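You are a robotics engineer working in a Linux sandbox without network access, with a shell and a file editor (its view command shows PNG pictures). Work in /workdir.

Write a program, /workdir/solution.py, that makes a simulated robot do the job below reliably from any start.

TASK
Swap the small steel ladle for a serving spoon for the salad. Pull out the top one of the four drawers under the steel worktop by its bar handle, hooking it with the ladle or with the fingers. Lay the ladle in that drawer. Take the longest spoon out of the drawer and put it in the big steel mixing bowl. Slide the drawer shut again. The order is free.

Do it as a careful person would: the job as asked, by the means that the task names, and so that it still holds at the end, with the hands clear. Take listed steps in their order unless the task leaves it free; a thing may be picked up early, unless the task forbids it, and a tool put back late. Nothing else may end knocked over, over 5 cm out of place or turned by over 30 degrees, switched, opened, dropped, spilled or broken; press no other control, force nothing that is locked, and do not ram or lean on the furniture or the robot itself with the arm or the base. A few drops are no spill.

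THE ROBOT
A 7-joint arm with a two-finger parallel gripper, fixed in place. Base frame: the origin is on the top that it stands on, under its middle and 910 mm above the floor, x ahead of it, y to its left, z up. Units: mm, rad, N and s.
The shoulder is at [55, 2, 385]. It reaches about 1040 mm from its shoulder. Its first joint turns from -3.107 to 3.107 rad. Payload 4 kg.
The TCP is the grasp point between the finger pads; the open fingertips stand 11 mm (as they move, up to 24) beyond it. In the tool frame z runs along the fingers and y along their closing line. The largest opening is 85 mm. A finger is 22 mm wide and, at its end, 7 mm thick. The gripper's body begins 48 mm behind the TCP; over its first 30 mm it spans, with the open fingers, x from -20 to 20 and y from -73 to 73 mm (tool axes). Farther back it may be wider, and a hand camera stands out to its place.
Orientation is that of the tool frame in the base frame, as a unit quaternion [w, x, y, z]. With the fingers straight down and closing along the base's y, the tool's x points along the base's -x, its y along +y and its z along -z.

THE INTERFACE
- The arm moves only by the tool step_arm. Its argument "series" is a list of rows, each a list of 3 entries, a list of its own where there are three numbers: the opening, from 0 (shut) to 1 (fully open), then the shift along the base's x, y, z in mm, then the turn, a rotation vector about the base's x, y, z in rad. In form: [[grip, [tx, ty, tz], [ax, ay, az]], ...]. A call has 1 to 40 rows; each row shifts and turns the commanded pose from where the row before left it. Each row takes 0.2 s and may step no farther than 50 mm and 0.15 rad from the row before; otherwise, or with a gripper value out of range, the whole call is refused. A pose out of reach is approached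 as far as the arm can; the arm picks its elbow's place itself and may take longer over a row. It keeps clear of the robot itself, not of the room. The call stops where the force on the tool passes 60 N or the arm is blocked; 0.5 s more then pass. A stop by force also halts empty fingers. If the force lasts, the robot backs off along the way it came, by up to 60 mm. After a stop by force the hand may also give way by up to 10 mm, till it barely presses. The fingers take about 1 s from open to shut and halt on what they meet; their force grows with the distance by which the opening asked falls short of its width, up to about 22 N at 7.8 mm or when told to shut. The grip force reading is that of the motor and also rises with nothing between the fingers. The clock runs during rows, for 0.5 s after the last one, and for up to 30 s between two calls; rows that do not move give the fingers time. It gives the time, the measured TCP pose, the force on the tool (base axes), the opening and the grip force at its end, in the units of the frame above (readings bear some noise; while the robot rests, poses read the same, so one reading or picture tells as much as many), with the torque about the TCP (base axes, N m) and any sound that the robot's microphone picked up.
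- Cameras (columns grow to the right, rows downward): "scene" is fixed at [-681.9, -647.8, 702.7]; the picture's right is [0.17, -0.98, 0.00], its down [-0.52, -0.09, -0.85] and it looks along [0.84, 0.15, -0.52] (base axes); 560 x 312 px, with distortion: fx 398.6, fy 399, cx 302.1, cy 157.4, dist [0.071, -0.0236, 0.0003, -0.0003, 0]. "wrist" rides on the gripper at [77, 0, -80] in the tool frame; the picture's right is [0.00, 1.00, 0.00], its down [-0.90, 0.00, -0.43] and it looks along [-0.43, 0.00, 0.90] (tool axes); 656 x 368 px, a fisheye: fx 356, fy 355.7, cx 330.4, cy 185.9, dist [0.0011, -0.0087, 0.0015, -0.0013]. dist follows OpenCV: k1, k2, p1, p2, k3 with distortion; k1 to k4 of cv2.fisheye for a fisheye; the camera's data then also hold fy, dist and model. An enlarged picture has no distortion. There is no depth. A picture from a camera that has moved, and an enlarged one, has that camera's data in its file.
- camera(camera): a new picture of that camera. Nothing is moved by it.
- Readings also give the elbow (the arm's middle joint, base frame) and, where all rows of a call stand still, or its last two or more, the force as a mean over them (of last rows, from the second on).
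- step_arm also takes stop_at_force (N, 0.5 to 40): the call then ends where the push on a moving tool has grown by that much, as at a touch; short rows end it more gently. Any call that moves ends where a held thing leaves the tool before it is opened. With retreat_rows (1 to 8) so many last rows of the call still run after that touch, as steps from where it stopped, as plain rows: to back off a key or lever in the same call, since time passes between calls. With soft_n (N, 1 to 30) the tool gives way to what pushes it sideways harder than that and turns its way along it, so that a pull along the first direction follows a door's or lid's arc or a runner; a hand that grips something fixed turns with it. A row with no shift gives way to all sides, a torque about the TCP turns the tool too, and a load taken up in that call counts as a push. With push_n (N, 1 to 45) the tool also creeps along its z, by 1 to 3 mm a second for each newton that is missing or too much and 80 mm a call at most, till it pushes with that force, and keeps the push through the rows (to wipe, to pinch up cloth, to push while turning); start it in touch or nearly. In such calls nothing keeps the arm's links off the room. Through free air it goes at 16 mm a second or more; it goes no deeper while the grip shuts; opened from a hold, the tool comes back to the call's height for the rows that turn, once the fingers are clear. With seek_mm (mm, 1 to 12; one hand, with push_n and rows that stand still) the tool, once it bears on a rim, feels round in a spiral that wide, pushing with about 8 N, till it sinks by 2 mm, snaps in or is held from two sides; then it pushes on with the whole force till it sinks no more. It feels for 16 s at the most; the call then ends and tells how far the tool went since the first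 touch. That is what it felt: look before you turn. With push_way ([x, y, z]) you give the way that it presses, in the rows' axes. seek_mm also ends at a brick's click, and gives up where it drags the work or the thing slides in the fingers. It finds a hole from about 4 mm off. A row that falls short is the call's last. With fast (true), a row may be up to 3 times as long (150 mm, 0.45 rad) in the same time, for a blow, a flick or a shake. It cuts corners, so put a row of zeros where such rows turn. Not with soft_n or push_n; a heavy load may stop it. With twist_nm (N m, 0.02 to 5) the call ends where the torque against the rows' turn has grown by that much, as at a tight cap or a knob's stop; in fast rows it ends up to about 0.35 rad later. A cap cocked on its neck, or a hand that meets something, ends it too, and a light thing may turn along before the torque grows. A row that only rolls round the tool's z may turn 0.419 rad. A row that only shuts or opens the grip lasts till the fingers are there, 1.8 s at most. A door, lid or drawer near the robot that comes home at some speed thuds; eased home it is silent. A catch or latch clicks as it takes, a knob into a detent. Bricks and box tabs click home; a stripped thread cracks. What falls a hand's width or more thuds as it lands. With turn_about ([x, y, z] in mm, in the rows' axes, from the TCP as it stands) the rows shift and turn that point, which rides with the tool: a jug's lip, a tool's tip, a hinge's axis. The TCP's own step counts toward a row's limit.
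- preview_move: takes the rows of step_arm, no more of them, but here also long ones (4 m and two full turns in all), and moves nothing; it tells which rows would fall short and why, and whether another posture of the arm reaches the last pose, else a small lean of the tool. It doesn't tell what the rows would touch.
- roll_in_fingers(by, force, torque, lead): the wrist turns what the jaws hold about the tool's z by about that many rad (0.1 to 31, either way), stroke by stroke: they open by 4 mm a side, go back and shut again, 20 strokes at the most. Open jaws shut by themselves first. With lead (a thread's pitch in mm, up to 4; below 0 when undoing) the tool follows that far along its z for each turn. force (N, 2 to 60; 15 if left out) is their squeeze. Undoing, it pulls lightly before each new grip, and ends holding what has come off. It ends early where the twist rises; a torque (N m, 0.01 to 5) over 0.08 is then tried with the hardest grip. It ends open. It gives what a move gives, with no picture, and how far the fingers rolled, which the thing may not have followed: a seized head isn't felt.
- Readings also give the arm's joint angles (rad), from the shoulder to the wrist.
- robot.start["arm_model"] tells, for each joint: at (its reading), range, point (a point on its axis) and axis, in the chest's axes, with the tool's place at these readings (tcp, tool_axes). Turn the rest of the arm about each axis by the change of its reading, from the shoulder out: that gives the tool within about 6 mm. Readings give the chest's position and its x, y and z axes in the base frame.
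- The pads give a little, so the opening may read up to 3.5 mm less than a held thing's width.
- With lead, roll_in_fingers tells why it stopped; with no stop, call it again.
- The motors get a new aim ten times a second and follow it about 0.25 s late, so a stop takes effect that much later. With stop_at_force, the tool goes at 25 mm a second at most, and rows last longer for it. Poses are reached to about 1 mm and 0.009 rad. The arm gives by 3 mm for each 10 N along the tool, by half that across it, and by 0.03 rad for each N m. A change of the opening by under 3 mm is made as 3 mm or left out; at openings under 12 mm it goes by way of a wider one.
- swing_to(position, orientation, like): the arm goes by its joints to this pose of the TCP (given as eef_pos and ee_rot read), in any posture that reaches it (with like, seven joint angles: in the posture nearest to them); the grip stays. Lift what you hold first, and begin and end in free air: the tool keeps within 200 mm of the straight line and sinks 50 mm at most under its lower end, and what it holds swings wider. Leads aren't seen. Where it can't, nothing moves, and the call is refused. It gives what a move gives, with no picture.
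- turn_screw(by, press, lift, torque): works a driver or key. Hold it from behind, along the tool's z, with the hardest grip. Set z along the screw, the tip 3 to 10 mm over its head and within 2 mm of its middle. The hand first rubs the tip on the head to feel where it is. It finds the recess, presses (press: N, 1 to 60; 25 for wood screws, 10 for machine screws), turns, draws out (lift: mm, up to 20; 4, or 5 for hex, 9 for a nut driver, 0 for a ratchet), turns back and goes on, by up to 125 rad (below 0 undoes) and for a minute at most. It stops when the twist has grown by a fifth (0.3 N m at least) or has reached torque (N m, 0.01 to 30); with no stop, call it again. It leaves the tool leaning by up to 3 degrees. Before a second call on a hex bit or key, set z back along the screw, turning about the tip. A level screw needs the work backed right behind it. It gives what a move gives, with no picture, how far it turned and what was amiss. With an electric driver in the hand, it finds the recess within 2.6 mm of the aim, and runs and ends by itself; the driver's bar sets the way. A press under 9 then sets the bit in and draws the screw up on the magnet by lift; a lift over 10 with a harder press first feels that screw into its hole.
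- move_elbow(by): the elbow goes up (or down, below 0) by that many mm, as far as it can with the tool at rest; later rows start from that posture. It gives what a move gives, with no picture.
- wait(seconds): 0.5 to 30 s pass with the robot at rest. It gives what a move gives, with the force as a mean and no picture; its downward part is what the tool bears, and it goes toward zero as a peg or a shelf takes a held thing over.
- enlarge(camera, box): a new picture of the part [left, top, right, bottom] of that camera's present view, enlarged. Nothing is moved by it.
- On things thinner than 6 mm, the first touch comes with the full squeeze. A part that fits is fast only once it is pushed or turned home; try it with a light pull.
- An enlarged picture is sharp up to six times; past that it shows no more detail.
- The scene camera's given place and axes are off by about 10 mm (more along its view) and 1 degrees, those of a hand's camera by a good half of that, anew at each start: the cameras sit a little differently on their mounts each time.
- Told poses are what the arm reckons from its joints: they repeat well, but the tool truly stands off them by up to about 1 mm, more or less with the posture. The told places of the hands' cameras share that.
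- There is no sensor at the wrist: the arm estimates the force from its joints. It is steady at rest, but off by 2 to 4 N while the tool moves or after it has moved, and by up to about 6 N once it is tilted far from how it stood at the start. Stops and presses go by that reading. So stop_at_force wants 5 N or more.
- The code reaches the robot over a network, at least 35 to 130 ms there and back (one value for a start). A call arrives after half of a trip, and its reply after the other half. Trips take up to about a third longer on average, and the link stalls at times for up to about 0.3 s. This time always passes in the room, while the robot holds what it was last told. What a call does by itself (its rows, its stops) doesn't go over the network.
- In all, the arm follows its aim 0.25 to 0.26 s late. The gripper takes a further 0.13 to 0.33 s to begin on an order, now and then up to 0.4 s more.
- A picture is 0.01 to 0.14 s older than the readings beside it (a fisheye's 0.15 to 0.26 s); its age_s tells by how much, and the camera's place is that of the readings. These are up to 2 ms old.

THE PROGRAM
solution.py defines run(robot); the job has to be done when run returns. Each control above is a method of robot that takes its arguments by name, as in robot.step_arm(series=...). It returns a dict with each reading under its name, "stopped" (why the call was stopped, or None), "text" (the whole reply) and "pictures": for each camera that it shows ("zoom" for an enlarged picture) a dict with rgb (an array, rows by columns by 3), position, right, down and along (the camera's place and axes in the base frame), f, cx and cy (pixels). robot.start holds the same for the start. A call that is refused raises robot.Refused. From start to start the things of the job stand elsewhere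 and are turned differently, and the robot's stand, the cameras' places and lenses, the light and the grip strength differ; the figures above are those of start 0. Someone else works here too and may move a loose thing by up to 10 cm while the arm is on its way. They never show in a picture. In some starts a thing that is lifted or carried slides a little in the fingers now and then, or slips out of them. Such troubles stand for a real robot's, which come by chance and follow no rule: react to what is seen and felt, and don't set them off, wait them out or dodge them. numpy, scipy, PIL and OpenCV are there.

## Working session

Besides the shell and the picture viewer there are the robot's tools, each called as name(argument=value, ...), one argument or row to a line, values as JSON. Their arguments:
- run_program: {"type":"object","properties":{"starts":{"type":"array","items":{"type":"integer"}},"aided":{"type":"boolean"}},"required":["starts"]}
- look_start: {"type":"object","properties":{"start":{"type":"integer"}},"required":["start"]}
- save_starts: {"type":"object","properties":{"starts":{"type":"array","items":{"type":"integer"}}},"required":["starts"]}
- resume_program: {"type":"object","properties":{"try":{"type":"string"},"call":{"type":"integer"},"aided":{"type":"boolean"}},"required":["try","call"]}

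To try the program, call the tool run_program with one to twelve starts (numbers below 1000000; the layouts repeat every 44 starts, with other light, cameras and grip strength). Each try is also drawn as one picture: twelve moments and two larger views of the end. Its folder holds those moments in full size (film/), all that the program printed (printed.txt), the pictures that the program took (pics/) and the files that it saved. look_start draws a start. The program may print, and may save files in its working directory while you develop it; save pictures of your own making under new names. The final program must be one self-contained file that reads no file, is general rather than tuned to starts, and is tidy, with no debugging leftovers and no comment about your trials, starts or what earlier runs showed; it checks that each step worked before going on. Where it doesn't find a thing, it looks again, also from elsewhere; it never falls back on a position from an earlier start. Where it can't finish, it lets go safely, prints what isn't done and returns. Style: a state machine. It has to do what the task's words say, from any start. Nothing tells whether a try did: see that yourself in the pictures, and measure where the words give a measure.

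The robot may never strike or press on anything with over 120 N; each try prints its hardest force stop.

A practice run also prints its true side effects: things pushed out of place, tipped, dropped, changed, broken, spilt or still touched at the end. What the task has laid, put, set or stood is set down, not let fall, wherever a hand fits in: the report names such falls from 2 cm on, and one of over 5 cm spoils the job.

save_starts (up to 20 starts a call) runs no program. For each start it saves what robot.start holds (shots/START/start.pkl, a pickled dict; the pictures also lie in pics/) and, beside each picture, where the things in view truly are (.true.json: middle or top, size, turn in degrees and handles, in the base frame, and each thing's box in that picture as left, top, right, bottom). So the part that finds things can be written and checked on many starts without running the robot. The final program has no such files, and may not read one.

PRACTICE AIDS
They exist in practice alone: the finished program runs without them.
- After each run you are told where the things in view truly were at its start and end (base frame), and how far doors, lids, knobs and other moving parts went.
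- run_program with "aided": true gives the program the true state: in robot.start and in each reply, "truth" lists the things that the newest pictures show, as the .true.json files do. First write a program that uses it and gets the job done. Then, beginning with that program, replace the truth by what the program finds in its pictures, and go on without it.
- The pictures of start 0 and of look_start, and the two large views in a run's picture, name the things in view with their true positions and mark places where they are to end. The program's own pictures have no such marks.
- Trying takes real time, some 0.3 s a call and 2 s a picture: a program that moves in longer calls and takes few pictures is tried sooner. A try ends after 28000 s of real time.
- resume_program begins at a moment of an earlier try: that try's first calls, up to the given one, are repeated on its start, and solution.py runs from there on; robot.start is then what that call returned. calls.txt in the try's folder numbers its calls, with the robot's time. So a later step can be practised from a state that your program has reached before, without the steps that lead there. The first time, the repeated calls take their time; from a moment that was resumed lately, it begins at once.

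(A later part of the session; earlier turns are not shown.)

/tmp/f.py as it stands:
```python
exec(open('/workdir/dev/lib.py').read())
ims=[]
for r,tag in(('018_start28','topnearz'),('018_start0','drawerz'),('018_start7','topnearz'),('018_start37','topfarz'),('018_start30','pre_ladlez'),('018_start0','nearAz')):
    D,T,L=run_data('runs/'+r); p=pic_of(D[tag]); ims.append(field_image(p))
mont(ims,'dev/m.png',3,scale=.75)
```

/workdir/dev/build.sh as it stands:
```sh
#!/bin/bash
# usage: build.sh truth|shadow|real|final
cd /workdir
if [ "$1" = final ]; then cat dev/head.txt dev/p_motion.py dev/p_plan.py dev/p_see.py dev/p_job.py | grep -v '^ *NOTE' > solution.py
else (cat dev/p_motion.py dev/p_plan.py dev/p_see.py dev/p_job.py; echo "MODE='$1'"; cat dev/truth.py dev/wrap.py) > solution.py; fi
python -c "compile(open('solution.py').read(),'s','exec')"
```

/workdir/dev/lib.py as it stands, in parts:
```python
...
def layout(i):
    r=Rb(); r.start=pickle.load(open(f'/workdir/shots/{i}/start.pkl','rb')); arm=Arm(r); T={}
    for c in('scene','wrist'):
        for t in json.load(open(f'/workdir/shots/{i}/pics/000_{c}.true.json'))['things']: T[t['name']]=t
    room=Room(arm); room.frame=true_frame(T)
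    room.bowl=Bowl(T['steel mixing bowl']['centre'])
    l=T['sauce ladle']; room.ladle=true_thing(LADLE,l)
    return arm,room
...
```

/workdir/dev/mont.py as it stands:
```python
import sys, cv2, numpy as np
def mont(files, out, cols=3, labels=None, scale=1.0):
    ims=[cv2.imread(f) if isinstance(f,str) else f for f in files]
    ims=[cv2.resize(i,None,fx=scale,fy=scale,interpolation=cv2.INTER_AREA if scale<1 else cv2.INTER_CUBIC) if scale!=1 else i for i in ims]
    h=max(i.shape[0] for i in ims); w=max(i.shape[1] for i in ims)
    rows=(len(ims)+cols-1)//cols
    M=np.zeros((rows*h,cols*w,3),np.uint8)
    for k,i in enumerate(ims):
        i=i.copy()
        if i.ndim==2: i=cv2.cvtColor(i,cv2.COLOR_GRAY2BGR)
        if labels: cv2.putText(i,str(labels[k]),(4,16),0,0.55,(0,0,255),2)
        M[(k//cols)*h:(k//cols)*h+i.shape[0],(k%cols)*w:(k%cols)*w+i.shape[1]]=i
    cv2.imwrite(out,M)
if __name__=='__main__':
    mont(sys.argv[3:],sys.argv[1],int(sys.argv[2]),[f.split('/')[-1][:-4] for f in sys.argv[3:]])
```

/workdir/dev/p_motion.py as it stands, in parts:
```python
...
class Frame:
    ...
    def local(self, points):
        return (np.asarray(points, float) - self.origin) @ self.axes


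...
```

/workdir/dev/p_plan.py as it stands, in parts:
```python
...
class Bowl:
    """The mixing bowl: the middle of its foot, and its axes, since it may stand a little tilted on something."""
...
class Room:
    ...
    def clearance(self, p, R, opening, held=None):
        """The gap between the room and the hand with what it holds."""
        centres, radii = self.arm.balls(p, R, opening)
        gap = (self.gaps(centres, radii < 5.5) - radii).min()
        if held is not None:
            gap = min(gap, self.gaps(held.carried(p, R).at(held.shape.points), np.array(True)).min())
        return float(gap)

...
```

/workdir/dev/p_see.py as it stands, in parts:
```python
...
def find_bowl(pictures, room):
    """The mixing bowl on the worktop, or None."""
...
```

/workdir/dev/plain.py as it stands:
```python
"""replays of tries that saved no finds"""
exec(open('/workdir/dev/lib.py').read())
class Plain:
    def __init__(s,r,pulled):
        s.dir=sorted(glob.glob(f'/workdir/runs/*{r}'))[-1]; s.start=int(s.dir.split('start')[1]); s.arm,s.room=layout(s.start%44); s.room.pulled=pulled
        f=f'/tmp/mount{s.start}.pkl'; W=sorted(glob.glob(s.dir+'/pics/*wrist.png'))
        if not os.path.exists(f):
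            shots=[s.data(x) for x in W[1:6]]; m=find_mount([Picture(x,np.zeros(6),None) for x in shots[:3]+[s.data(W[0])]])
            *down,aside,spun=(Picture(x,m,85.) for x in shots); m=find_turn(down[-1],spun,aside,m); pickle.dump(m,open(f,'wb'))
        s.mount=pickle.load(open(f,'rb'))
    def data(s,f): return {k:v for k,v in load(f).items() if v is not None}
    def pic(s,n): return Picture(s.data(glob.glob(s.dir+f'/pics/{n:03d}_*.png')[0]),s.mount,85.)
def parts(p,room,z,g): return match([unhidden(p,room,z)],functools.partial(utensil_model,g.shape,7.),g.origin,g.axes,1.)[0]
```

resume_program(
  try="046_start1040",
  call=173,
  aided=true,
)

```text
start 1040: the program ran to its end; ended at 346 s after 1 calls; force stops 0; side effects: mixing bowl was pushed out of place; sauce ladle is still touched; picture: runs/052_start1040/film.png
truly, at the start (base frame, mm): top drawer middle [-77.0, 600.0, -131.0], slid to 0.0 (shut 0.0, open 475.0); sauce ladle middle [24.0, 898.0, 30.0], turned -16.0 degrees; steel mixing bowl middle [51.0, 571.0, 63.0], turned -89.0 degrees
truly, at the end (base frame, mm): top drawer middle [380.0, 600.0, -131.0], slid to 457.2 (shut 0.0, open 475.0); sauce ladle middle [158.0, 569.0, 225.0], turned -170.0 degrees; top drawer inside top [314.0, 600.0, -150.0], turned 90.0 degrees; serving spoon middle [446.0, 649.0, -105.0], turned 152.0 degrees; steel mixing bowl middle [3.0, 606.0, 63.0], turned -66.0 degrees; soup spoon middle [396.0, 634.0, -140.0], turned 178.0 degrees; soup spoon middle [404.0, 570.0, -140.0], turned -178.0 degrees; fork middle [396.0, 506.0, -139.0], turned -180.0 degrees; fork middle [404.0, 442.0, -139.0], turned 178.0 degrees; honey dipper middle [396.0, 762.0, -138.0], turned -178.0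 degrees
truly, parts that move: top drawer slides from 0 (shut) to 475 (open) mm: 0 at the start, 0 to 457.2 on the way, 457.2 at the end
{'clock': 345.5, 'eef_pos': [213.7, 588.1, 226.8], 'ee_rot': [0.039, 0.991, -0.015, -0.126], 'joint angles': [1.175, 0.993, -0.086, 0.869, -0.143, 1.438, -1.227], 'elbow': [200.8, 323.0, 615.1], 'ft_force': [0.2, 1.6, 1.4], 'stopped': None}
clock: 345.5
eef_pos: [213.7, 588.1, 226.8]
ee_rot: [0.039, 0.991, -0.015, -0.126]
ft_force: [0.2, 1.6, 1.4]
ft_torque: [-0.21, -0.2, -0.05]
opening: 3.6
finger_force: 36.8
joint angles: [1.175, 0.993, -0.086, 0.869, -0.143, 1.438, -1.227]
elbow: [200.8, 323.0, 615.1]
chest position: [0.1, -0.0, 384.8]
chest axes: [[1.0, 0.0, 0.0], [0.0, 1.0, 0.0], [0.0, 0.0, 1.0]]
[('steel mixing bowl', [3.0, 606.0, 63.0], -66.0, 0)]
```

resume_program(
  try="046_start1040",
  call=160,
  aided=true,
)

```text
start 1040: the program ran to its end; ended at 320 s after 1 calls; force stops 0; side effects: mixing bowl was pushed out of place; mixing bowl is still touched; picture: runs/053_start1040/film.png
truly, at the start (base frame, mm): top drawer middle [-77.0, 600.0, -131.0], slid to 0.0 (shut 0.0, open 475.0); sauce ladle middle [24.0, 898.0, 30.0], turned -16.0 degrees; steel mixing bowl middle [51.0, 571.0, 63.0], turned -89.0 degrees
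truly, at the end (base frame, mm): top drawer middle [380.0, 600.0, -131.0], slid to 457.1 (shut 0.0, open 475.0); sauce ladle middle [24.0, 898.0, 30.0], turned -16.0 degrees; top drawer inside top [314.0, 600.0, -150.0], turned 90.0 degrees; serving spoon middle [-52.0, 747.0, 69.0], turned -48.0 degrees; steel mixing bowl middle [-4.0, 648.0, 79.0], turned -72.0 degrees; honey bread middle [-249.0, 861.0, 27.0]; large plate middle [-249.0, 858.0, 23.0], turned 90.0 degrees; chopping board middle [-248.0, 844.0, 6.0], turned 90.0 degrees; foil sheet middle [-254.0, 859.0, 18.0], its own corners [[-191.0, 801.0, 19.0], [-193.0, 922.0, 18.0], [-312.0, 920.0, 19.0], [-313.0, 797.0, 20.0]], 100% lying open; spoon middle [-205.0, 1112.0, 9.0], turned -177.0 degrees; teaspoon middle [-190.0, 1165.0, 7.0], turned 176.0 degrees; sesame dish middle [-180.0, 1235.0, 23.0], turned 90.0 degrees; sesame pouch middle [-350.0, 1155.0, 75.0], turned 72.0 degrees; box of aluminium foil middle [-460.0, 960.0, 21.0], turned 89.0 degrees; second drawer middle [-77.0, 600.0, -275.0], slid to 0.0 (shut 0.0, open 475.0)
truly, parts that move: top drawer slides from 0 (shut) to 475 (open) mm: 0 at the start, 0 to 457.2 on the way, 457.1 at the end; second drawer slides from 0 (shut) to 475 (open) mm: 0 at the start, 0 to 0 on the way, 0 at the end; third drawer slides from 0 (shut) to 475 (open) mm: 0 at the start, 0 to 0 on the way, 0 at the end; toaster oven temperature dial turns from 0 (shut) to 270 (open) degrees: 0 at the start, 0 to 0 on the way, 0 at the end; toaster oven timer dial turns from 0 (shut) to 270 (open) degrees: 0 at the start, 0 to 0 on the way, 0 at the end; toaster oven door turns from 0 (shut) to 88 (open) degrees: -0 at the start, -0 to -0 on the way, -0 at the end
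{'clock': 320.3, 'eef_pos': [-31.3, 867.3, 75.2], 'ee_rot': [-0.018, 0.104, 0.932, 0.347], 'joint angles': [1.686, 1.346, -0.106, 0.799, 0.642, 0.353, 0.712], 'elbow': [17.9, 408.0, 479.0], 'ft_force': [-0.7, 3.5, 2.4], 'stopped': None}
clock: 320.3
eef_pos: [-31.3, 867.3, 75.2]
ee_rot: [-0.018, 0.104, 0.932, 0.347]
ft_force: [-0.7, 3.5, 2.4]
mean force: [-0.97, 4.27, 2.44]
ft_torque: [-0.54, 0.32, -0.47]
opening: 35.6
finger_force: 0.1
joint angles: [1.686, 1.346, -0.106, 0.799, 0.642, 0.353, 0.712]
elbow: [17.9, 408.0, 479.0]
joints allow a turn about the tool's z of: [3.316, -2.618]
chest position: [0.1, -0.0, 384.8]
chest axes: [[1.0, 0.0, 0.0], [0.0, 1.0, 0.0], [0.0, 0.0, 1.0]]
[('steel mixing bowl', [-4.0, 648.0, 79.0], -72.0, 28), ('tongs', [-251.0, 550.0, 15.0], -179.0, 0)]
```

resume_program(
  try="046_start1040",
  call=167,
  aided=true,
)

```text
start 1040: the program ran to its end; ended at 330 s after 1 calls; force stops 0; side effects: mixing bowl tipped; mixing bowl was pushed out of place; picture: runs/054_start1040/film.png
truly, at the start (base frame, mm): top drawer middle [-77.0, 600.0, -131.0], slid to 0.0 (shut 0.0, open 475.0); sauce ladle middle [24.0, 898.0, 30.0], turned -16.0 degrees; steel mixing bowl middle [51.0, 571.0, 63.0], turned -89.0 degrees
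truly, at the end (base frame, mm): top drawer middle [380.0, 600.0, -131.0], slid to 457.1 (shut 0.0, open 475.0); sauce ladle middle [24.0, 898.0, 30.0], turned -16.0 degrees; top drawer inside top [314.0, 600.0, -150.0], turned 90.0 degrees; serving spoon middle [-54.0, 771.0, 39.0], turned -54.0 degrees; steel mixing bowl middle [-7.0, 675.0, 83.0], turned -69.0 degrees; honey bread middle [-249.0, 861.0, 27.0]; large plate middle [-249.0, 858.0, 23.0], turned 90.0 degrees; chopping board middle [-248.0, 844.0, 6.0], turned 90.0 degrees; foil sheet middle [-254.0, 859.0, 18.0], its own corners [[-191.0, 801.0, 19.0], [-193.0, 922.0, 18.0], [-312.0, 920.0, 19.0], [-313.0, 797.0, 20.0]], 100% lying open; spoon middle [-205.0, 1112.0, 9.0], turned -177.0 degrees; teaspoon middle [-190.0, 1165.0, 7.0], turned 176.0 degrees; sesame dish middle [-180.0, 1235.0, 23.0], turned 90.0 degrees; tongs middle [-251.0, 550.0, 15.0], turned -179.0 degrees; second drawer middle [-77.0, 600.0, -275.0], slid to 0.0 (shut 0.0, open 475.0); box of aluminium foil middle [-460.0, 960.0, 21.0], turned 89.0 degrees; honey jar middle [-295.0, 1255.0, 48.0], turned 102.0 degrees
truly, parts that move: top drawer slides from 0 (shut) to 475 (open) mm: 0 at the start, 0 to 457.1 on the way, 457.1 at the end; second drawer slides from 0 (shut) to 475 (open) mm: 0 at the start, 0 to 0 on the way, 0 at the end
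{'clock': 329.4, 'eef_pos': [-29.3, 905.8, 29.2], 'ee_rot': [-0.018, 0.103, 0.931, 0.349], 'joint angles': [1.674, 1.583, -0.236, 0.386, 0.6, 0.511, 0.908], 'elbow': [22.0, 418.9, 381.1], 'ft_force': [1.3, 1.5, 0.8], 'stopped': None}
taken
[('steel mixing bowl', [-7.0, 675.0, 83.0], -69.0, 47), ('tongs', [-251.0, 550.0, 15.0], -179.0, 0)]
```

resume_program(
  try="046_start1040",
  call=158,
  aided=true,
)

```text
start 1040: the program ran to its end; ended at 318 s after 1 calls; force stops 0; side effects: mixing bowl is still touched; picture: runs/055_start1040/film.png
truly, at the start (base frame, mm): top drawer middle [-77.0, 600.0, -131.0], slid to 0.0 (shut 0.0, open 475.0); sauce ladle middle [24.0, 898.0, 30.0], turned -16.0 degrees; steel mixing bowl middle [51.0, 571.0, 63.0], turned -89.0 degrees
truly, at the end (base frame, mm): top drawer middle [380.0, 600.0, -131.0], slid to 457.1 (shut 0.0, open 475.0); sauce ladle middle [24.0, 898.0, 30.0], turned -16.0 degrees; top drawer inside top [314.0, 600.0, -150.0], turned 90.0 degrees; serving spoon middle [-53.0, 608.0, 87.0], turned 32.0 degrees; steel mixing bowl middle [-4.0, 632.0, 68.0], turned -68.0 degrees; honey bread middle [-249.0, 861.0, 27.0]; large plate middle [-249.0, 858.0, 23.0], turned 90.0 degrees; chopping board middle [-248.0, 844.0, 6.0], turned 90.0 degrees; foil sheet middle [-254.0, 859.0, 18.0], its own corners [[-191.0, 801.0, 19.0], [-193.0, 922.0, 18.0], [-312.0, 920.0, 19.0], [-313.0, 797.0, 20.0]], 100% lying open; tongs middle [-251.0, 550.0, 15.0], turned -179.0 degrees; spoon middle [-205.0, 1112.0, 9.0], turned -177.0 degrees; teaspoon middle [-190.0, 1165.0, 7.0], turned 176.0 degrees; toaster oven temperature dial middle [-273.0, 471.0, 192.0], turned to 0.0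 degrees (shut 0.0, open 270.0); onion middle [-454.0, 717.0, 43.0], turned 90.0 degrees
truly, parts that move: top drawer slides from 0 (shut) to 475 (open) mm: 0 at the start, 0 to 457.2 on the way, 457.1 at the end; second drawer slides from 0 (shut) to 475 (open) mm: 0 at the start, 0 to 0 on the way, 0 at the end; third drawer slides from 0 (shut) to 475 (open) mm: 0 at the start, 0 to 0 on the way, 0 at the end; toaster oven temperature dial turns from 0 (shut) to 270 (open) degrees: 0 at the start, 0 to 0 on the way, 0 at the end; toaster oven timer dial turns from 0 (shut) to 270 (open) degrees: 0 at the start, 0 to 0 on the way, 0 at the end; toaster oven door turns from 0 (shut) to 88 (open) degrees: -0 at the start, -0 to -0 on the way, -0 at the end
{'clock': 317.5, 'eef_pos': [-34.9, 822.1, 131.5], 'ee_rot': [-0.018, 0.105, 0.932, 0.347], 'joint angles': [1.737, 1.141, -0.007, 1.094, 0.635, 0.258, 0.616], 'elbow': [1.8, 378.0, 560.1], 'ft_force': [1.6, 3.2, 4.7], 'stopped': None}
clock: 317.5
eef_pos: [-34.9, 822.1, 131.5]
ee_rot: [-0.018, 0.105, 0.932, 0.347]
ft_force: [1.6, 3.2, 4.7]
ft_torque: [-0.47, 0.5, -0.21]
opening: 84.8
finger_force: 0.0
joint angles: [1.737, 1.141, -0.007, 1.094, 0.635, 0.258, 0.616]
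elbow: [1.8, 378.0, 560.1]
chest position: [0.1, -0.0, 384.8]
chest axes: [[1.0, 0.0001, 0.0], [-0.0001, 1.0, 0.0001], [0.0, -0.0001, 1.0]]
[('steel mixing bowl', [-4.0, 632.0, 68.0], -68.0, 7), ('tongs', [-251.0, 550.0, 15.0], -179.0, 0)]
```

```bash
cd /workdir && export OMP_NUM_THREADS=1; cat dev/fake.py; echo ------; cat dev/fake2.py; cat > /tmp/a.py <<'E'
exec(open('/workdir/dev/lib.py').read())
arm,room=layout(1040%44); room.pulled=457; room.bowl=Bowl([-10,625])
R=Rotation.from_quat([0.104,0.932,0.347,-0.018]).as_matrix(); p=np.array([-29.3,905.8,29.2])
for back in (0,20,40,60,80,100,130,160): print(back,[round(room.clearance(p-back*R[:,2],R,o),1) for o in (85,36,20)])
E
timeout 100 python /tmp/a.py
```

```text
import sys,json,pickle,time,os
MODE='truth'
for f in('p_motion','p_plan','p_see','p_job','truth','wrap'): exec(compile(open(f'/workdir/dev/{f}.py').read(),f,'exec'))
W.fake=True
class Dummy(Picture):
    def __init__(s,data,mount,opening): s.data=dict(index=0); s.eye=W.job.arm.p+W.job.arm.R@CAMERA_PLACE
    def set_mount(s,m): pass
    def hide(s,m): pass
crowding=newness=lambda *a:0.
Picture=Dummy; find_mount=lambda p:np.zeros(6); find_turn=lambda a,b,c,m:m
Job.snap=lambda s,wide: None
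class Fake:
    class Refused(Exception): pass
    def __init__(s,i):
        s.start=pickle.load(open(f'/workdir/shots/{i}/start.pkl','rb')); s.r=dict(s.start); s.rows=0; s.low=99; s.dragged=None; s.notes=[]
    def step_arm(s,series,stop_at_force=None):
        a=W.job.arm; p,R=a.p.copy(),a.R.copy(); s.rows+=len(series)
        for g,t,w in series:
            assert np.linalg.norm(t)<=50 and np.linalg.norm(w)<=.15
            p=p+t; R=Rotation.from_rotvec(w).as_matrix()@R
            if a.posture(p,R,0) is None and W.state not in s.notes: s.notes.append(W.state); s.notes.append(np.round(a.joints,2).tolist())
        q=a.posture(p,R,0); x,y,z,w=Rotation.from_matrix(R).as_quat()
        o=g*85 if g>0 else (11 if W.state in('unlatch','take_spoon','put_spoon','take_ladle','lay_ladle') else 0)
        s.r.update({'eef_pos':p,'ee_rot':[w,x,y,z],'opening':o,'stopped':None,'text':'heard: click','joint angles':a.joints if q is None else q}); return s.r
    def swing_to(s,position,orientation,like):
        a=W.job.arm; P=np.array([a.tool_pose(q)[0] for q in np.linspace(a.joints,like,10)]); s.rows+=int(5+14*np.abs(a.joints-like).max())
        if P[:,2].min()<P[[0,-1],2].min()-45 or segment_distance(P,P[0],P[-1]+1e-3).max()>190: s.notes.append('refused '+W.state)
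        s.r.update({'eef_pos':position,'ee_rot':orientation,'joint angles':np.array(like),'stopped':None}); return s.r
_pd=plan_rake
def plan_rake(arm,room,thing):
    e=_pd(arm,room,thing); F=room.frame
    if e:
        k=np.linalg.norm(thing.ends()-e[0],axis=1).argmax(); piv=thing.ends()[k]*[1,1,0]; a=(e[0]-piv)[:2]; b=a+e[3][:2]*.73; ang=np.arctan2(b[1],b[0])-np.arctan2(a[1],a[0])
        arm.robot.dragged=Utensil(thing.shape,piv+turn(UP,ang)@(thing.origin-piv),turn(UP,ang)@thing.axes); arm.robot.notes.append(('drag',F.local(e[0]).round().tolist(),(e[1][:,2]@F.axes).round(1).tolist(),(e[1][:,0]@F.axes).round(1).tolist()))
    return e
def trial(i,X,Y,yaw):
    r=Fake(i); W.T={}; W.finds=[]
    for c in('scene','wrist'):
        for t in json.load(open(f'/workdir/shots/{i}/pics/000_{c}.true.json'))['things']: W.T[t['name']]=t
    F=_truth_frame(); W.job=J=Job(r)
    def lying(shape,pictures,room,z,expected=None):
        if expected:
            if r.dragged is not None: expected=r.dragged; r.dragged=None
            return expected
        if shape is SPOON: return Utensil.lying(SPOON,F.at(X,Y-room.pulled,FLOOR),np.arctan2(F.x[1],F.x[0])+np.radians(yaw)) if z<0 else None
        return _lying(shape,z)
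    TRUE['find_lying']=lambda *a:_q(lying(*a)); t=time.time(); print(i,end=' ')
    import io; b=io.StringIO()
    with contextlib.redirect_stdout(b): J.run()
    print(list(dict.fromkeys(b.getvalue().strip().split('\n'))),r.notes,r.rows,round(time.time()-t),flush=True)
known={0:(-100,97,172),1:(-34,497,-170),2:(45,162,-167),3:(-63,262,172),5:(-14,463,18),6:(102,221,90),7:(46,355,90),8:(133,220,90),10:(125,129,-20),11:(206,218,-78),12:(160,220,90),13:(122,220,90),14:(-17,417,-162),15:(128,212,90),16:(46,297,89),17:(47,292,89),19:(11,221,90),20:(179,385,-92),21:(84,410,-21),22:(135,221,89),24:(-24,394,9),26:(86,220,90),27:(46,279,89),28:(98,221,90),29:(218,378,-97),30:(216,292,100),31:(15,220,89),32:(85,220,89),33:(94,206,-165),34:(91,221,89),35:(207,340,-107),36:(89,221,90),37:(46,343,90),43:(46,382,89)}
if __name__=='__main__':
    for i in eval(sys.argv[1]): trial(i,*known.get(i,(46,293,90)))
------
import sys
src=open('/workdir/dev/fake.py').read().replace("if __name__=='__main__'","if False")
exec(src)
_pr=plan_route
def plan_route(arm,room,p,R,held=None):
    r=_pr(arm,room,p,R,held)
    if held is not None and r is not None and arm.miss(r[0],arm.R)<8:
        ac=[arm.tool_pose(j) for j in np.linspace(arm.joints,arm.posture(r[1],R,spare=2),16)]
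        b=min(room.berth(held.carried(*q)) for q in ac)
        c=min(room.clearance(*q,arm.opening,held) for q in between([(r[1],R),(p,R)],15))
        arm.robot.notes.append(f"{held.shape.name} z{arm.p[2]:.0f}>{r[1][2]:.0f}>{p[2]:.0f} in{np.hypot(*(r[1]-p)[:2]):.0f} berth{b:.0f} down{c:.0f}")
    return r
for i in eval(sys.argv[1]): trial(i,*known.get(i,(46,293,90)))
0 [8.5, 10.6, 10.6]
20 [12.0, 12.0, 12.0]
40 [13.0, 13.0, 13.0]
60 [13.4, 13.4, 13.4]
80 [1.2, 12.6, 13.4]
100 [2.5, -6.4, -2.9]
130 [-4.3, 5.6, 5.7]
160 [2.9, 13.6, 17.9]
```

```bash
cd /workdir && dev/build.sh final && cmp solution.py dev/final_046.py && for f in motion plan see job; do cp dev/p_$f.py dev/p_${f}_v8.py; done; cat dev/truth.py dev/wrap.py; cat dev/mc.py; cat dev/ends.py
```

```text
def true_thing(shape,t):
    """best guess of the 6-dof pose from a truth entry"""
    yaw,tilt=np.radians(t['yaw']),np.radians(t['tilt']); c=np.array([0,0,29.7 if shape is LADLE else 10.7]); opts=[]
    ground=FLOOR if t['centre'][2]<-80 else 0.
    for s in(1,-1):
        th=Utensil.lying(shape,np.array([0,0,ground]),yaw,s*tilt); th.origin=th.origin+(np.array(t['centre'])-th.at(c))*[1,1,0]
        h=t.get('handles'); opts.append((np.linalg.norm((th.at([-38,0,19])-h[0])[:2]) if h and shape is LADLE else 0,th))
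    th=min(opts,key=lambda o:o[0])[1]
    return th if abs(th.at(c)[2]-t['centre'][2])<12 else None

# ---- dev wrapper
import json as _json, pickle as _pickle, time as _time, sys as _sys
class W: T={}; npic=0; job=None; finds=[]; pics=[]; state=''; log=None; fake=False
def _truth_frame():
    d=W.T['top drawer']; a=np.array(d['axis']); a=heading(np.round(np.arctan2(a[1],a[0])/np.radians(5))*np.radians(5)); return Frame(np.array(d['handles'][0])-a*d['now'],-a)
def _lying(shape,z):
    t=W.T.get({'spoon':'serving spoon','ladle':'sauce ladle'}[shape.name])
    th=t and true_thing(shape,t)
    return th if th and abs(th.rest()[0][2]-z)<5 else None
class TrueMap:
    def __init__(s,pictures,room):
        s.x0,s.y0=-260,-460; g=np.zeros((250,260),np.uint8); F=room.frame
        cv2.rectangle(g,(3,int((74-room.pulled-s.y0)/2)),(257,int((18-s.y0)/2)),1,-1)
        for t in W.T.values():
            if 'size' in t and 'centre' in t and -160<t['centre'][2]<-100:
                a=heading(np.radians(t['yaw'])); b=np.cross(UP,a); c=np.array(t['centre'])
                P=F.local([c+a*i*t['size'][0]/2+b*j*t['size'][1]/2 for i,j in((1,1),(1,-1),(-1,-1),(-1,1))])[:,:2]
                cv2.fillPoly(g,[np.round((P-[s.x0,s.y0])/2).astype(np.int32)],0)
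        s.d=cv2.distanceTransform(g,cv2.DIST_L2,5)*2
    def gap(s,P):
        i=np.clip(np.round((P-[s.x0,s.y0])/2).astype(int),0,[259,249]); return s.d[i[...,1],i[...,0]]
def _edge(pictures):
    F=_truth_frame(); return Frame(F.at(F.local([0,0,0])[0],0,0),F.y)
def _inbowl(pictures,room):
    t=W.T.get('serving spoon')
    if t is None or t['centre'][2]<20 or np.hypot(*(np.array(t['centre'])-room.bowl.top)[:2])>125: return None
    way=heading(np.radians(t['yaw'])); lean=np.radians(t['tilt']); A=axes_from(UP*np.cos(lean)+way*np.sin(lean),way)
    return Utensil(SPOON,np.array(t['centre'])-10*A[:,2],A)
def _q(t): return t,float(t is not None)
TRUE=dict(find_edge=_edge,
  find_drawers=lambda picture,frame: frame.local(_truth_frame().at(0,0,-113))[0],
  fit_edge=lambda pictures,frame: _truth_frame(),
  find_pull=lambda pictures,frame: W.job.room.pulled if W.fake else W.T['top drawer']['now'],
  find_bowl=lambda pictures,room,near=False: Bowl(W.T['steel mixing bowl']['centre']),
  find_lying=lambda shape,pictures,room,z,expected=None: _q(expected if W.fake and expected else _lying(shape,z)),
  find_in_bowl=lambda pictures,room: room.spoon_in_bowl if W.fake else _inbowl(pictures,room),
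  bowl_shows=lambda picture,room: bool(np.linalg.norm(np.array(W.T['steel mixing bowl']['centre'][:2])-(room.bowl.top+room.bowl.foot)[:2]/2)<10),
  handle_shows=lambda picture,thing: True if W.fake else bool(_differ(true_thing(thing.shape,W.T[{'spoon':'serving spoon','ladle':'sauce ladle'}[thing.shape.name]]),thing)<15),
  FloorMap=TrueMap)
def _differ(a,b):
    if a is None or b is None: return 0. if a is b else 999.
    if isinstance(a,tuple): return _differ(a[0] if a[1]>(LIKELY if b[0] else SURE) else None,b[0])
    if isinstance(a,Frame): return max(abs(np.dot(a.at(x,0,0)-b.origin,b.y)) for x in(-700,0,700))
    if isinstance(a,Utensil): return float(np.linalg.norm(np.subtract(a.ends(),b.ends()),axis=1).max())
    if hasattr(a,'gap'): return 0.
    if isinstance(a,Bowl): return float(np.linalg.norm((a.top+a.foot-b.top-b.foot)[:2])/2)
    if isinstance(b,bool): return float(bool(a)!=b)
    return float(np.linalg.norm(np.subtract(a,b)))
def _pack(x):
    if isinstance(x,Picture): return ('pic',x.data['index'])
    if isinstance(x,(list,tuple)): return ('list',[_pack(y) for y in x])
    if isinstance(x,Room): return ('room',{k:_pack(v) for k,v in vars(x).items() if k!='arm'})
    if isinstance(x,Frame): return ('frame',x.origin,x.y)
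    if isinstance(x,Bowl): return ('bowl',x.foot,Rotation.from_matrix(x.axes).as_rotvec()[:2])
    if isinstance(x,Shape): return ('shape',x.name)
    if isinstance(x,Utensil): return ('thing',x.shape.name,x.origin,x.axes)
    if hasattr(x,'gap'): return ('val',None)
    return ('val',x)
LIMIT=dict(find_edge=12,find_drawers=6,fit_edge=5,find_pull=6,find_bowl=6,find_lying=10,find_in_bowl=30,FloorMap=1,bowl_shows=.5,handle_shows=.5)
def _wrap(name):
    real=globals().get(name)
    def f(*a,**k):
        e=dict(name=name,state=W.state,args=[_pack(x) for x in a],kw=k,mount=None if W.fake else W.job.mount.copy())
        got=true=None; t0=_time.time()
        if MODE!='truth': got=real(*a,**k); e['got']=_pack(got)
        e['time']=_time.time()-t0; e['notes']=list(NOTES); NOTES.clear()
        if W.T:
            true=TRUE[name](*a,**k); e['true']=_pack(true); e['T']=dict(W.T)
        W.finds.append(e)
        if MODE=='truth': return true
        if W.T:
            d=_differ(got,true)
            if d>LIMIT[name]:
                print('?',W.state,name,len(W.finds)-1,'none' if got is None else round(d),np.round(e['notes'][-1],2) if e['notes'] else '')
        return got
    globals()[name]=f
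for _n in TRUE: _wrap(_n)
class Spy:
    def __init__(s,robot):
        s._r=robot; s.start=robot.start; s.Refused=robot.Refused; s._f=open('spy.txt','w'); s._n=0
        W.T={t['name']:t for t in robot.start.get('truth',[])}
    def __getattr__(s,name):
        fn=getattr(s._r,name)
        def call(**kw):
            s._n+=1
            a={k:v for k,v in kw.items() if k!='series'}
            if 'series' in kw: a['n']=len(kw['series']); a['d']=np.round(np.sum([r[1] for r in kw['series']],0)).tolist(); a['g']=round(kw['series'][-1][0],2)
            a={k:(np.round(v,2).tolist() if isinstance(v,list) else v) for k,v in a.items()}
            try: o=fn(**kw)
            except Exception as e:
                s._f.write(f'{s._n} {W.state} {name} {a} REFUSED {e}\n'); s._f.flush(); raise
            W.T.update({t['name']:t for t in o.get('truth',[])})
            for d in (o.get('pictures') or {}).values():
                d['index']=len(W.pics); W.pics.append(dict(state=W.state,opening=W.job.arm.opening,call=s._n,held=_pack(W.job.arm.held),T=dict(W.T),caller=[_sys._getframe(i).f_code.co_name for i in range(2,5)]))
            extra=[l for l in o['text'].split('\n') if l.split(':')[0] not in('clock','eef_pos','ee_rot','ft_force','ft_torque','opening','finger_force','joint angles','elbow','chest position','chest axes',"joints allow a turn about the tool's z of")]
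            if 'eef_pos' in o: s._f.write(f"{s._n} {W.state} {name} {a} -> t{o['clock']} {o['eef_pos']} F{o['ft_force']} o{o['opening']} q{np.round(o['joint angles'],2).tolist()} {extra}\n")
            else: s._f.write(f'{s._n} {W.state} {name} {a} pic {len(W.pics)-1}\n')
            s._f.flush(); return o
        return call
def _tag(name):
    m=getattr(Job,name)
    def f(self):
        W.state=name; return m(self)
    setattr(Job,name,f)
for _s in State:
    if _s is not State.DONE: _tag(_s.name.lower())
def run(robot):
    try:
        W.job=Job(Spy(robot)); W.job.run()
    except Exception as e:
        import traceback; print('CRASH',repr(e),[f'{f.name}:{f.lineno}' for f in traceback.extract_tb(e.__traceback__)][-5:])
    _pickle.dump(dict(finds=W.finds,pics=W.pics),open('finds.pkl','wb'))
"""mc.py part n [layouts]: is there a plan for a ladle that someone has moved?"""
exec(open('/workdir/dev/lib.py').read()); exec(open('/workdir/dev/p_job.py').read())
part,N=int(sys.argv[1]),int(sys.argv[2]); only=eval(sys.argv[3]) if len(sys.argv)>3 else range(44)
class Free:
    def __init__(s,room): s.lo,s.hi=room.drawer_floor(); s.hi[1]=EDGE
    def gap(s,P): return np.minimum(P-s.lo,s.hi-P).min(axis=-1)
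bad=0; n=0; fetched=0
for i in only:
    arm,room=layout(i); F=room.frame; L=room.ladle; rng=np.random.default_rng(i)
    room.pulled=HandleMoves(arm,room).longest_pull(); job=Job.__new__(Job); job.arm,job.room,job.fumbles,job.pictures=arm,room,collections.Counter(),[]
    for k in range(N):
        pl,b,_=L.rest(); th=Utensil.lying(LADLE,pl*[1,1,0]+rng.uniform(40,100)*heading(rng.uniform(0,6.3)),b+rng.normal()*.25,rng.choice([0,0,.61,.9,1.55,1.55])*rng.choice([-1,1]))
        if k==0: th=L
        P=th.at(LADLE.points)
        if F.local(P)[:,1].min()<EDGE or F.local(P)[:,1].max()>330 or np.hypot(*(P-room.bowl.foot).T[:2]).min()<110 or np.hypot(*(P-arm.shoulder).T[:2]).min()<100: continue
        if (i+k)%2!=part: continue
        t=time.time(); plan=job.plan_take(th,110,lambda thing,held:plan_lay(arm,room,thing,held,Free(room))); n+=1
        log=[]; t0=th
        for _ in range(4):
            if plan is not None: break
            d=plan_fetch(arm,room,th)
            if d is None: break
            log.append((int(np.linalg.norm(d.shift)+.5),int(np.degrees(np.arccos(-d.R[2,2]))))); th=Utensil(LADLE,th.origin+d.shift,th.axes)
            plan=job.plan_take(th,110,lambda thing,held:plan_lay(arm,room,thing,held,Free(room)))
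        fetched+=bool(log)
        if plan is None or log:
            bad+=plan is None; g=sum(1 for _ in itertools.islice(grasps(arm,room,t0,[(u,0) for u in th.shape.grips],1.5),100)); out=level(t0.origin-arm.shoulder)
            print((i,k),'ok' if plan else 'FAIL',log,'r end/head',np.hypot(*(t0.ends()-arm.shoulder).T[:2]).round(),'head-out',int(np.degrees(np.arccos(np.dot(out,heading(t0.rest()[1]))))),'roll',round(t0.rest()[2],1),'bowl',int(np.hypot(*(t0.origin-room.bowl.foot)[:2])),'grasps',g,round(time.time()-t),flush=True)
print(bad,'bad',fetched,'fetched of',n)
"""ends.py glob: for each try, the picture after laying the ladle and the last picture"""
import sys,glob; sys.path.insert(0,'/workdir/dev')
from mont import mont
ims=[];lab=[]
for d in sorted(glob.glob('/workdir/runs/'+sys.argv[1])):
    Z=sorted(glob.glob(d+'/pics/*zoom.png')); ims+=[Z[-4],Z[-1]]; lab+=[d.split('start')[1],'end']
mont(ims,'/workdir/dev/m.png',8,lab,.33)
```

```bash
cd /workdir && export OMP_NUM_THREADS=1; timeout 200 python dev/ends.py '046_*'; cat > /tmp/a.py <<'E'
exec(open('/workdir/dev/plain.py').read())
P=Plain('046_start1045',465)
F=P.room.frame
print(F.local(P.room.bowl.foot),F.local([179,236,0]),F.local(P.arm.shoulder))
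fs=sorted(glob.glob(P.dir+'/pics/*.png'))[8:]
ims=[]
for f in fs:
    n=int(os.path.basename(f)[:3]); p=P.pic(n); b=find_bowl([p],P.room)
    print(n,f[-9:-4],F.local(p.p).round(),(F.axes.T@p.R[:,2]).round(2),b and (F.local(b.top).round(),b.axes[:,2].round(2)))
E
timeout 300 python /tmp/a.py
```

```text
[-267.99347007  154.85638508    0.        ] [-255.97265479  158.39191899    0.        ] [-507.13698347   75.51900423  384.7       ]
31 _zoom [-199.  126.  400.] [ 0.07  0.31 -0.95] (array([-262.,  159.,  128.]), array([0.04, 0.08, 1.  ]))
37 _zoom [173. 125. 400.] [ 0.12  0.28 -0.95] None
42 _zoom [ -15. -120.   98.] [ 0.1   0.59 -0.8 ] None
62 _zoom [ -20. -180.  122.] [ 0.13  0.37 -0.92] None
80 _zoom [ -35. -457.  129.] [ 0.23 -0.11 -0.97] None
85 _zoom [-287.  118.  428.] [ 0.16  0.26 -0.95] (array([-258.,  160.,  128.]), array([0.03, 0.09, 1.  ]))
89 _zoom [-303.   63.  360.] [ 0.26  0.43 -0.86] (array([-258.,  161.,  128.]), array([0.02, 0.09, 1.  ]))
94 _zoom [-143. -220.  210.] [ 0.21  0.22 -0.95] None
98 _zoom [  99. -233.  210.] [ 0.07  0.31 -0.95] None
102 _zoom [  81. -294.  110.] [ 0.19  0.25 -0.95] None
109 wrist [  82. -266. -124.] [-0.  0. -1.] None
121 wrist [-262.  115.  245.] [-0.37 -0.61 -0.7 ] None
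125 wrist [-263.  115.  205.] [-0.37 -0.61 -0.7 ] None
128 wrist [-262.  115.  171.] [-0.37 -0.61 -0.7 ] None
131 wrist [-263.  115.  134.] [-0.37 -0.61 -0.7 ] None
135 wrist [-263.  115.   96.] [-0.37 -0.61 -0.7 ] None
143 _zoom [-249.  209.  427.] [-0.06 -0.3  -0.95] (array([-257.,  161.,  128.]), array([0.04, 0.06, 1.  ]))
148 _zoom [ -67. -163.  210.] [-0.27 -0.14 -0.95] None
152 _zoom [ 136. -146.  210.] [-0.17 -0.26 -0.95] None
156 _zoom [162. 250. 260.] [ 0.11 -0.29 -0.95] None
164 wrist [171. 206.  25.] [ 0.  0. -1.] None
179 _zoom [   0. -287.  110.] [ 0.27  0.15 -0.95] None
182 _zoom [ -48. -487.  126.] [ 0.31  0.08 -0.95] None
196 _zoom [ -1. -34. 129.] [ 0.01  0.02 -1.  ] None
200 _zoom [-302.  178.  427.] [ 0.29 -0.11 -0.95] (array([-254.,  157.,  128.]), array([0.07, 0.04, 1.  ]))
```

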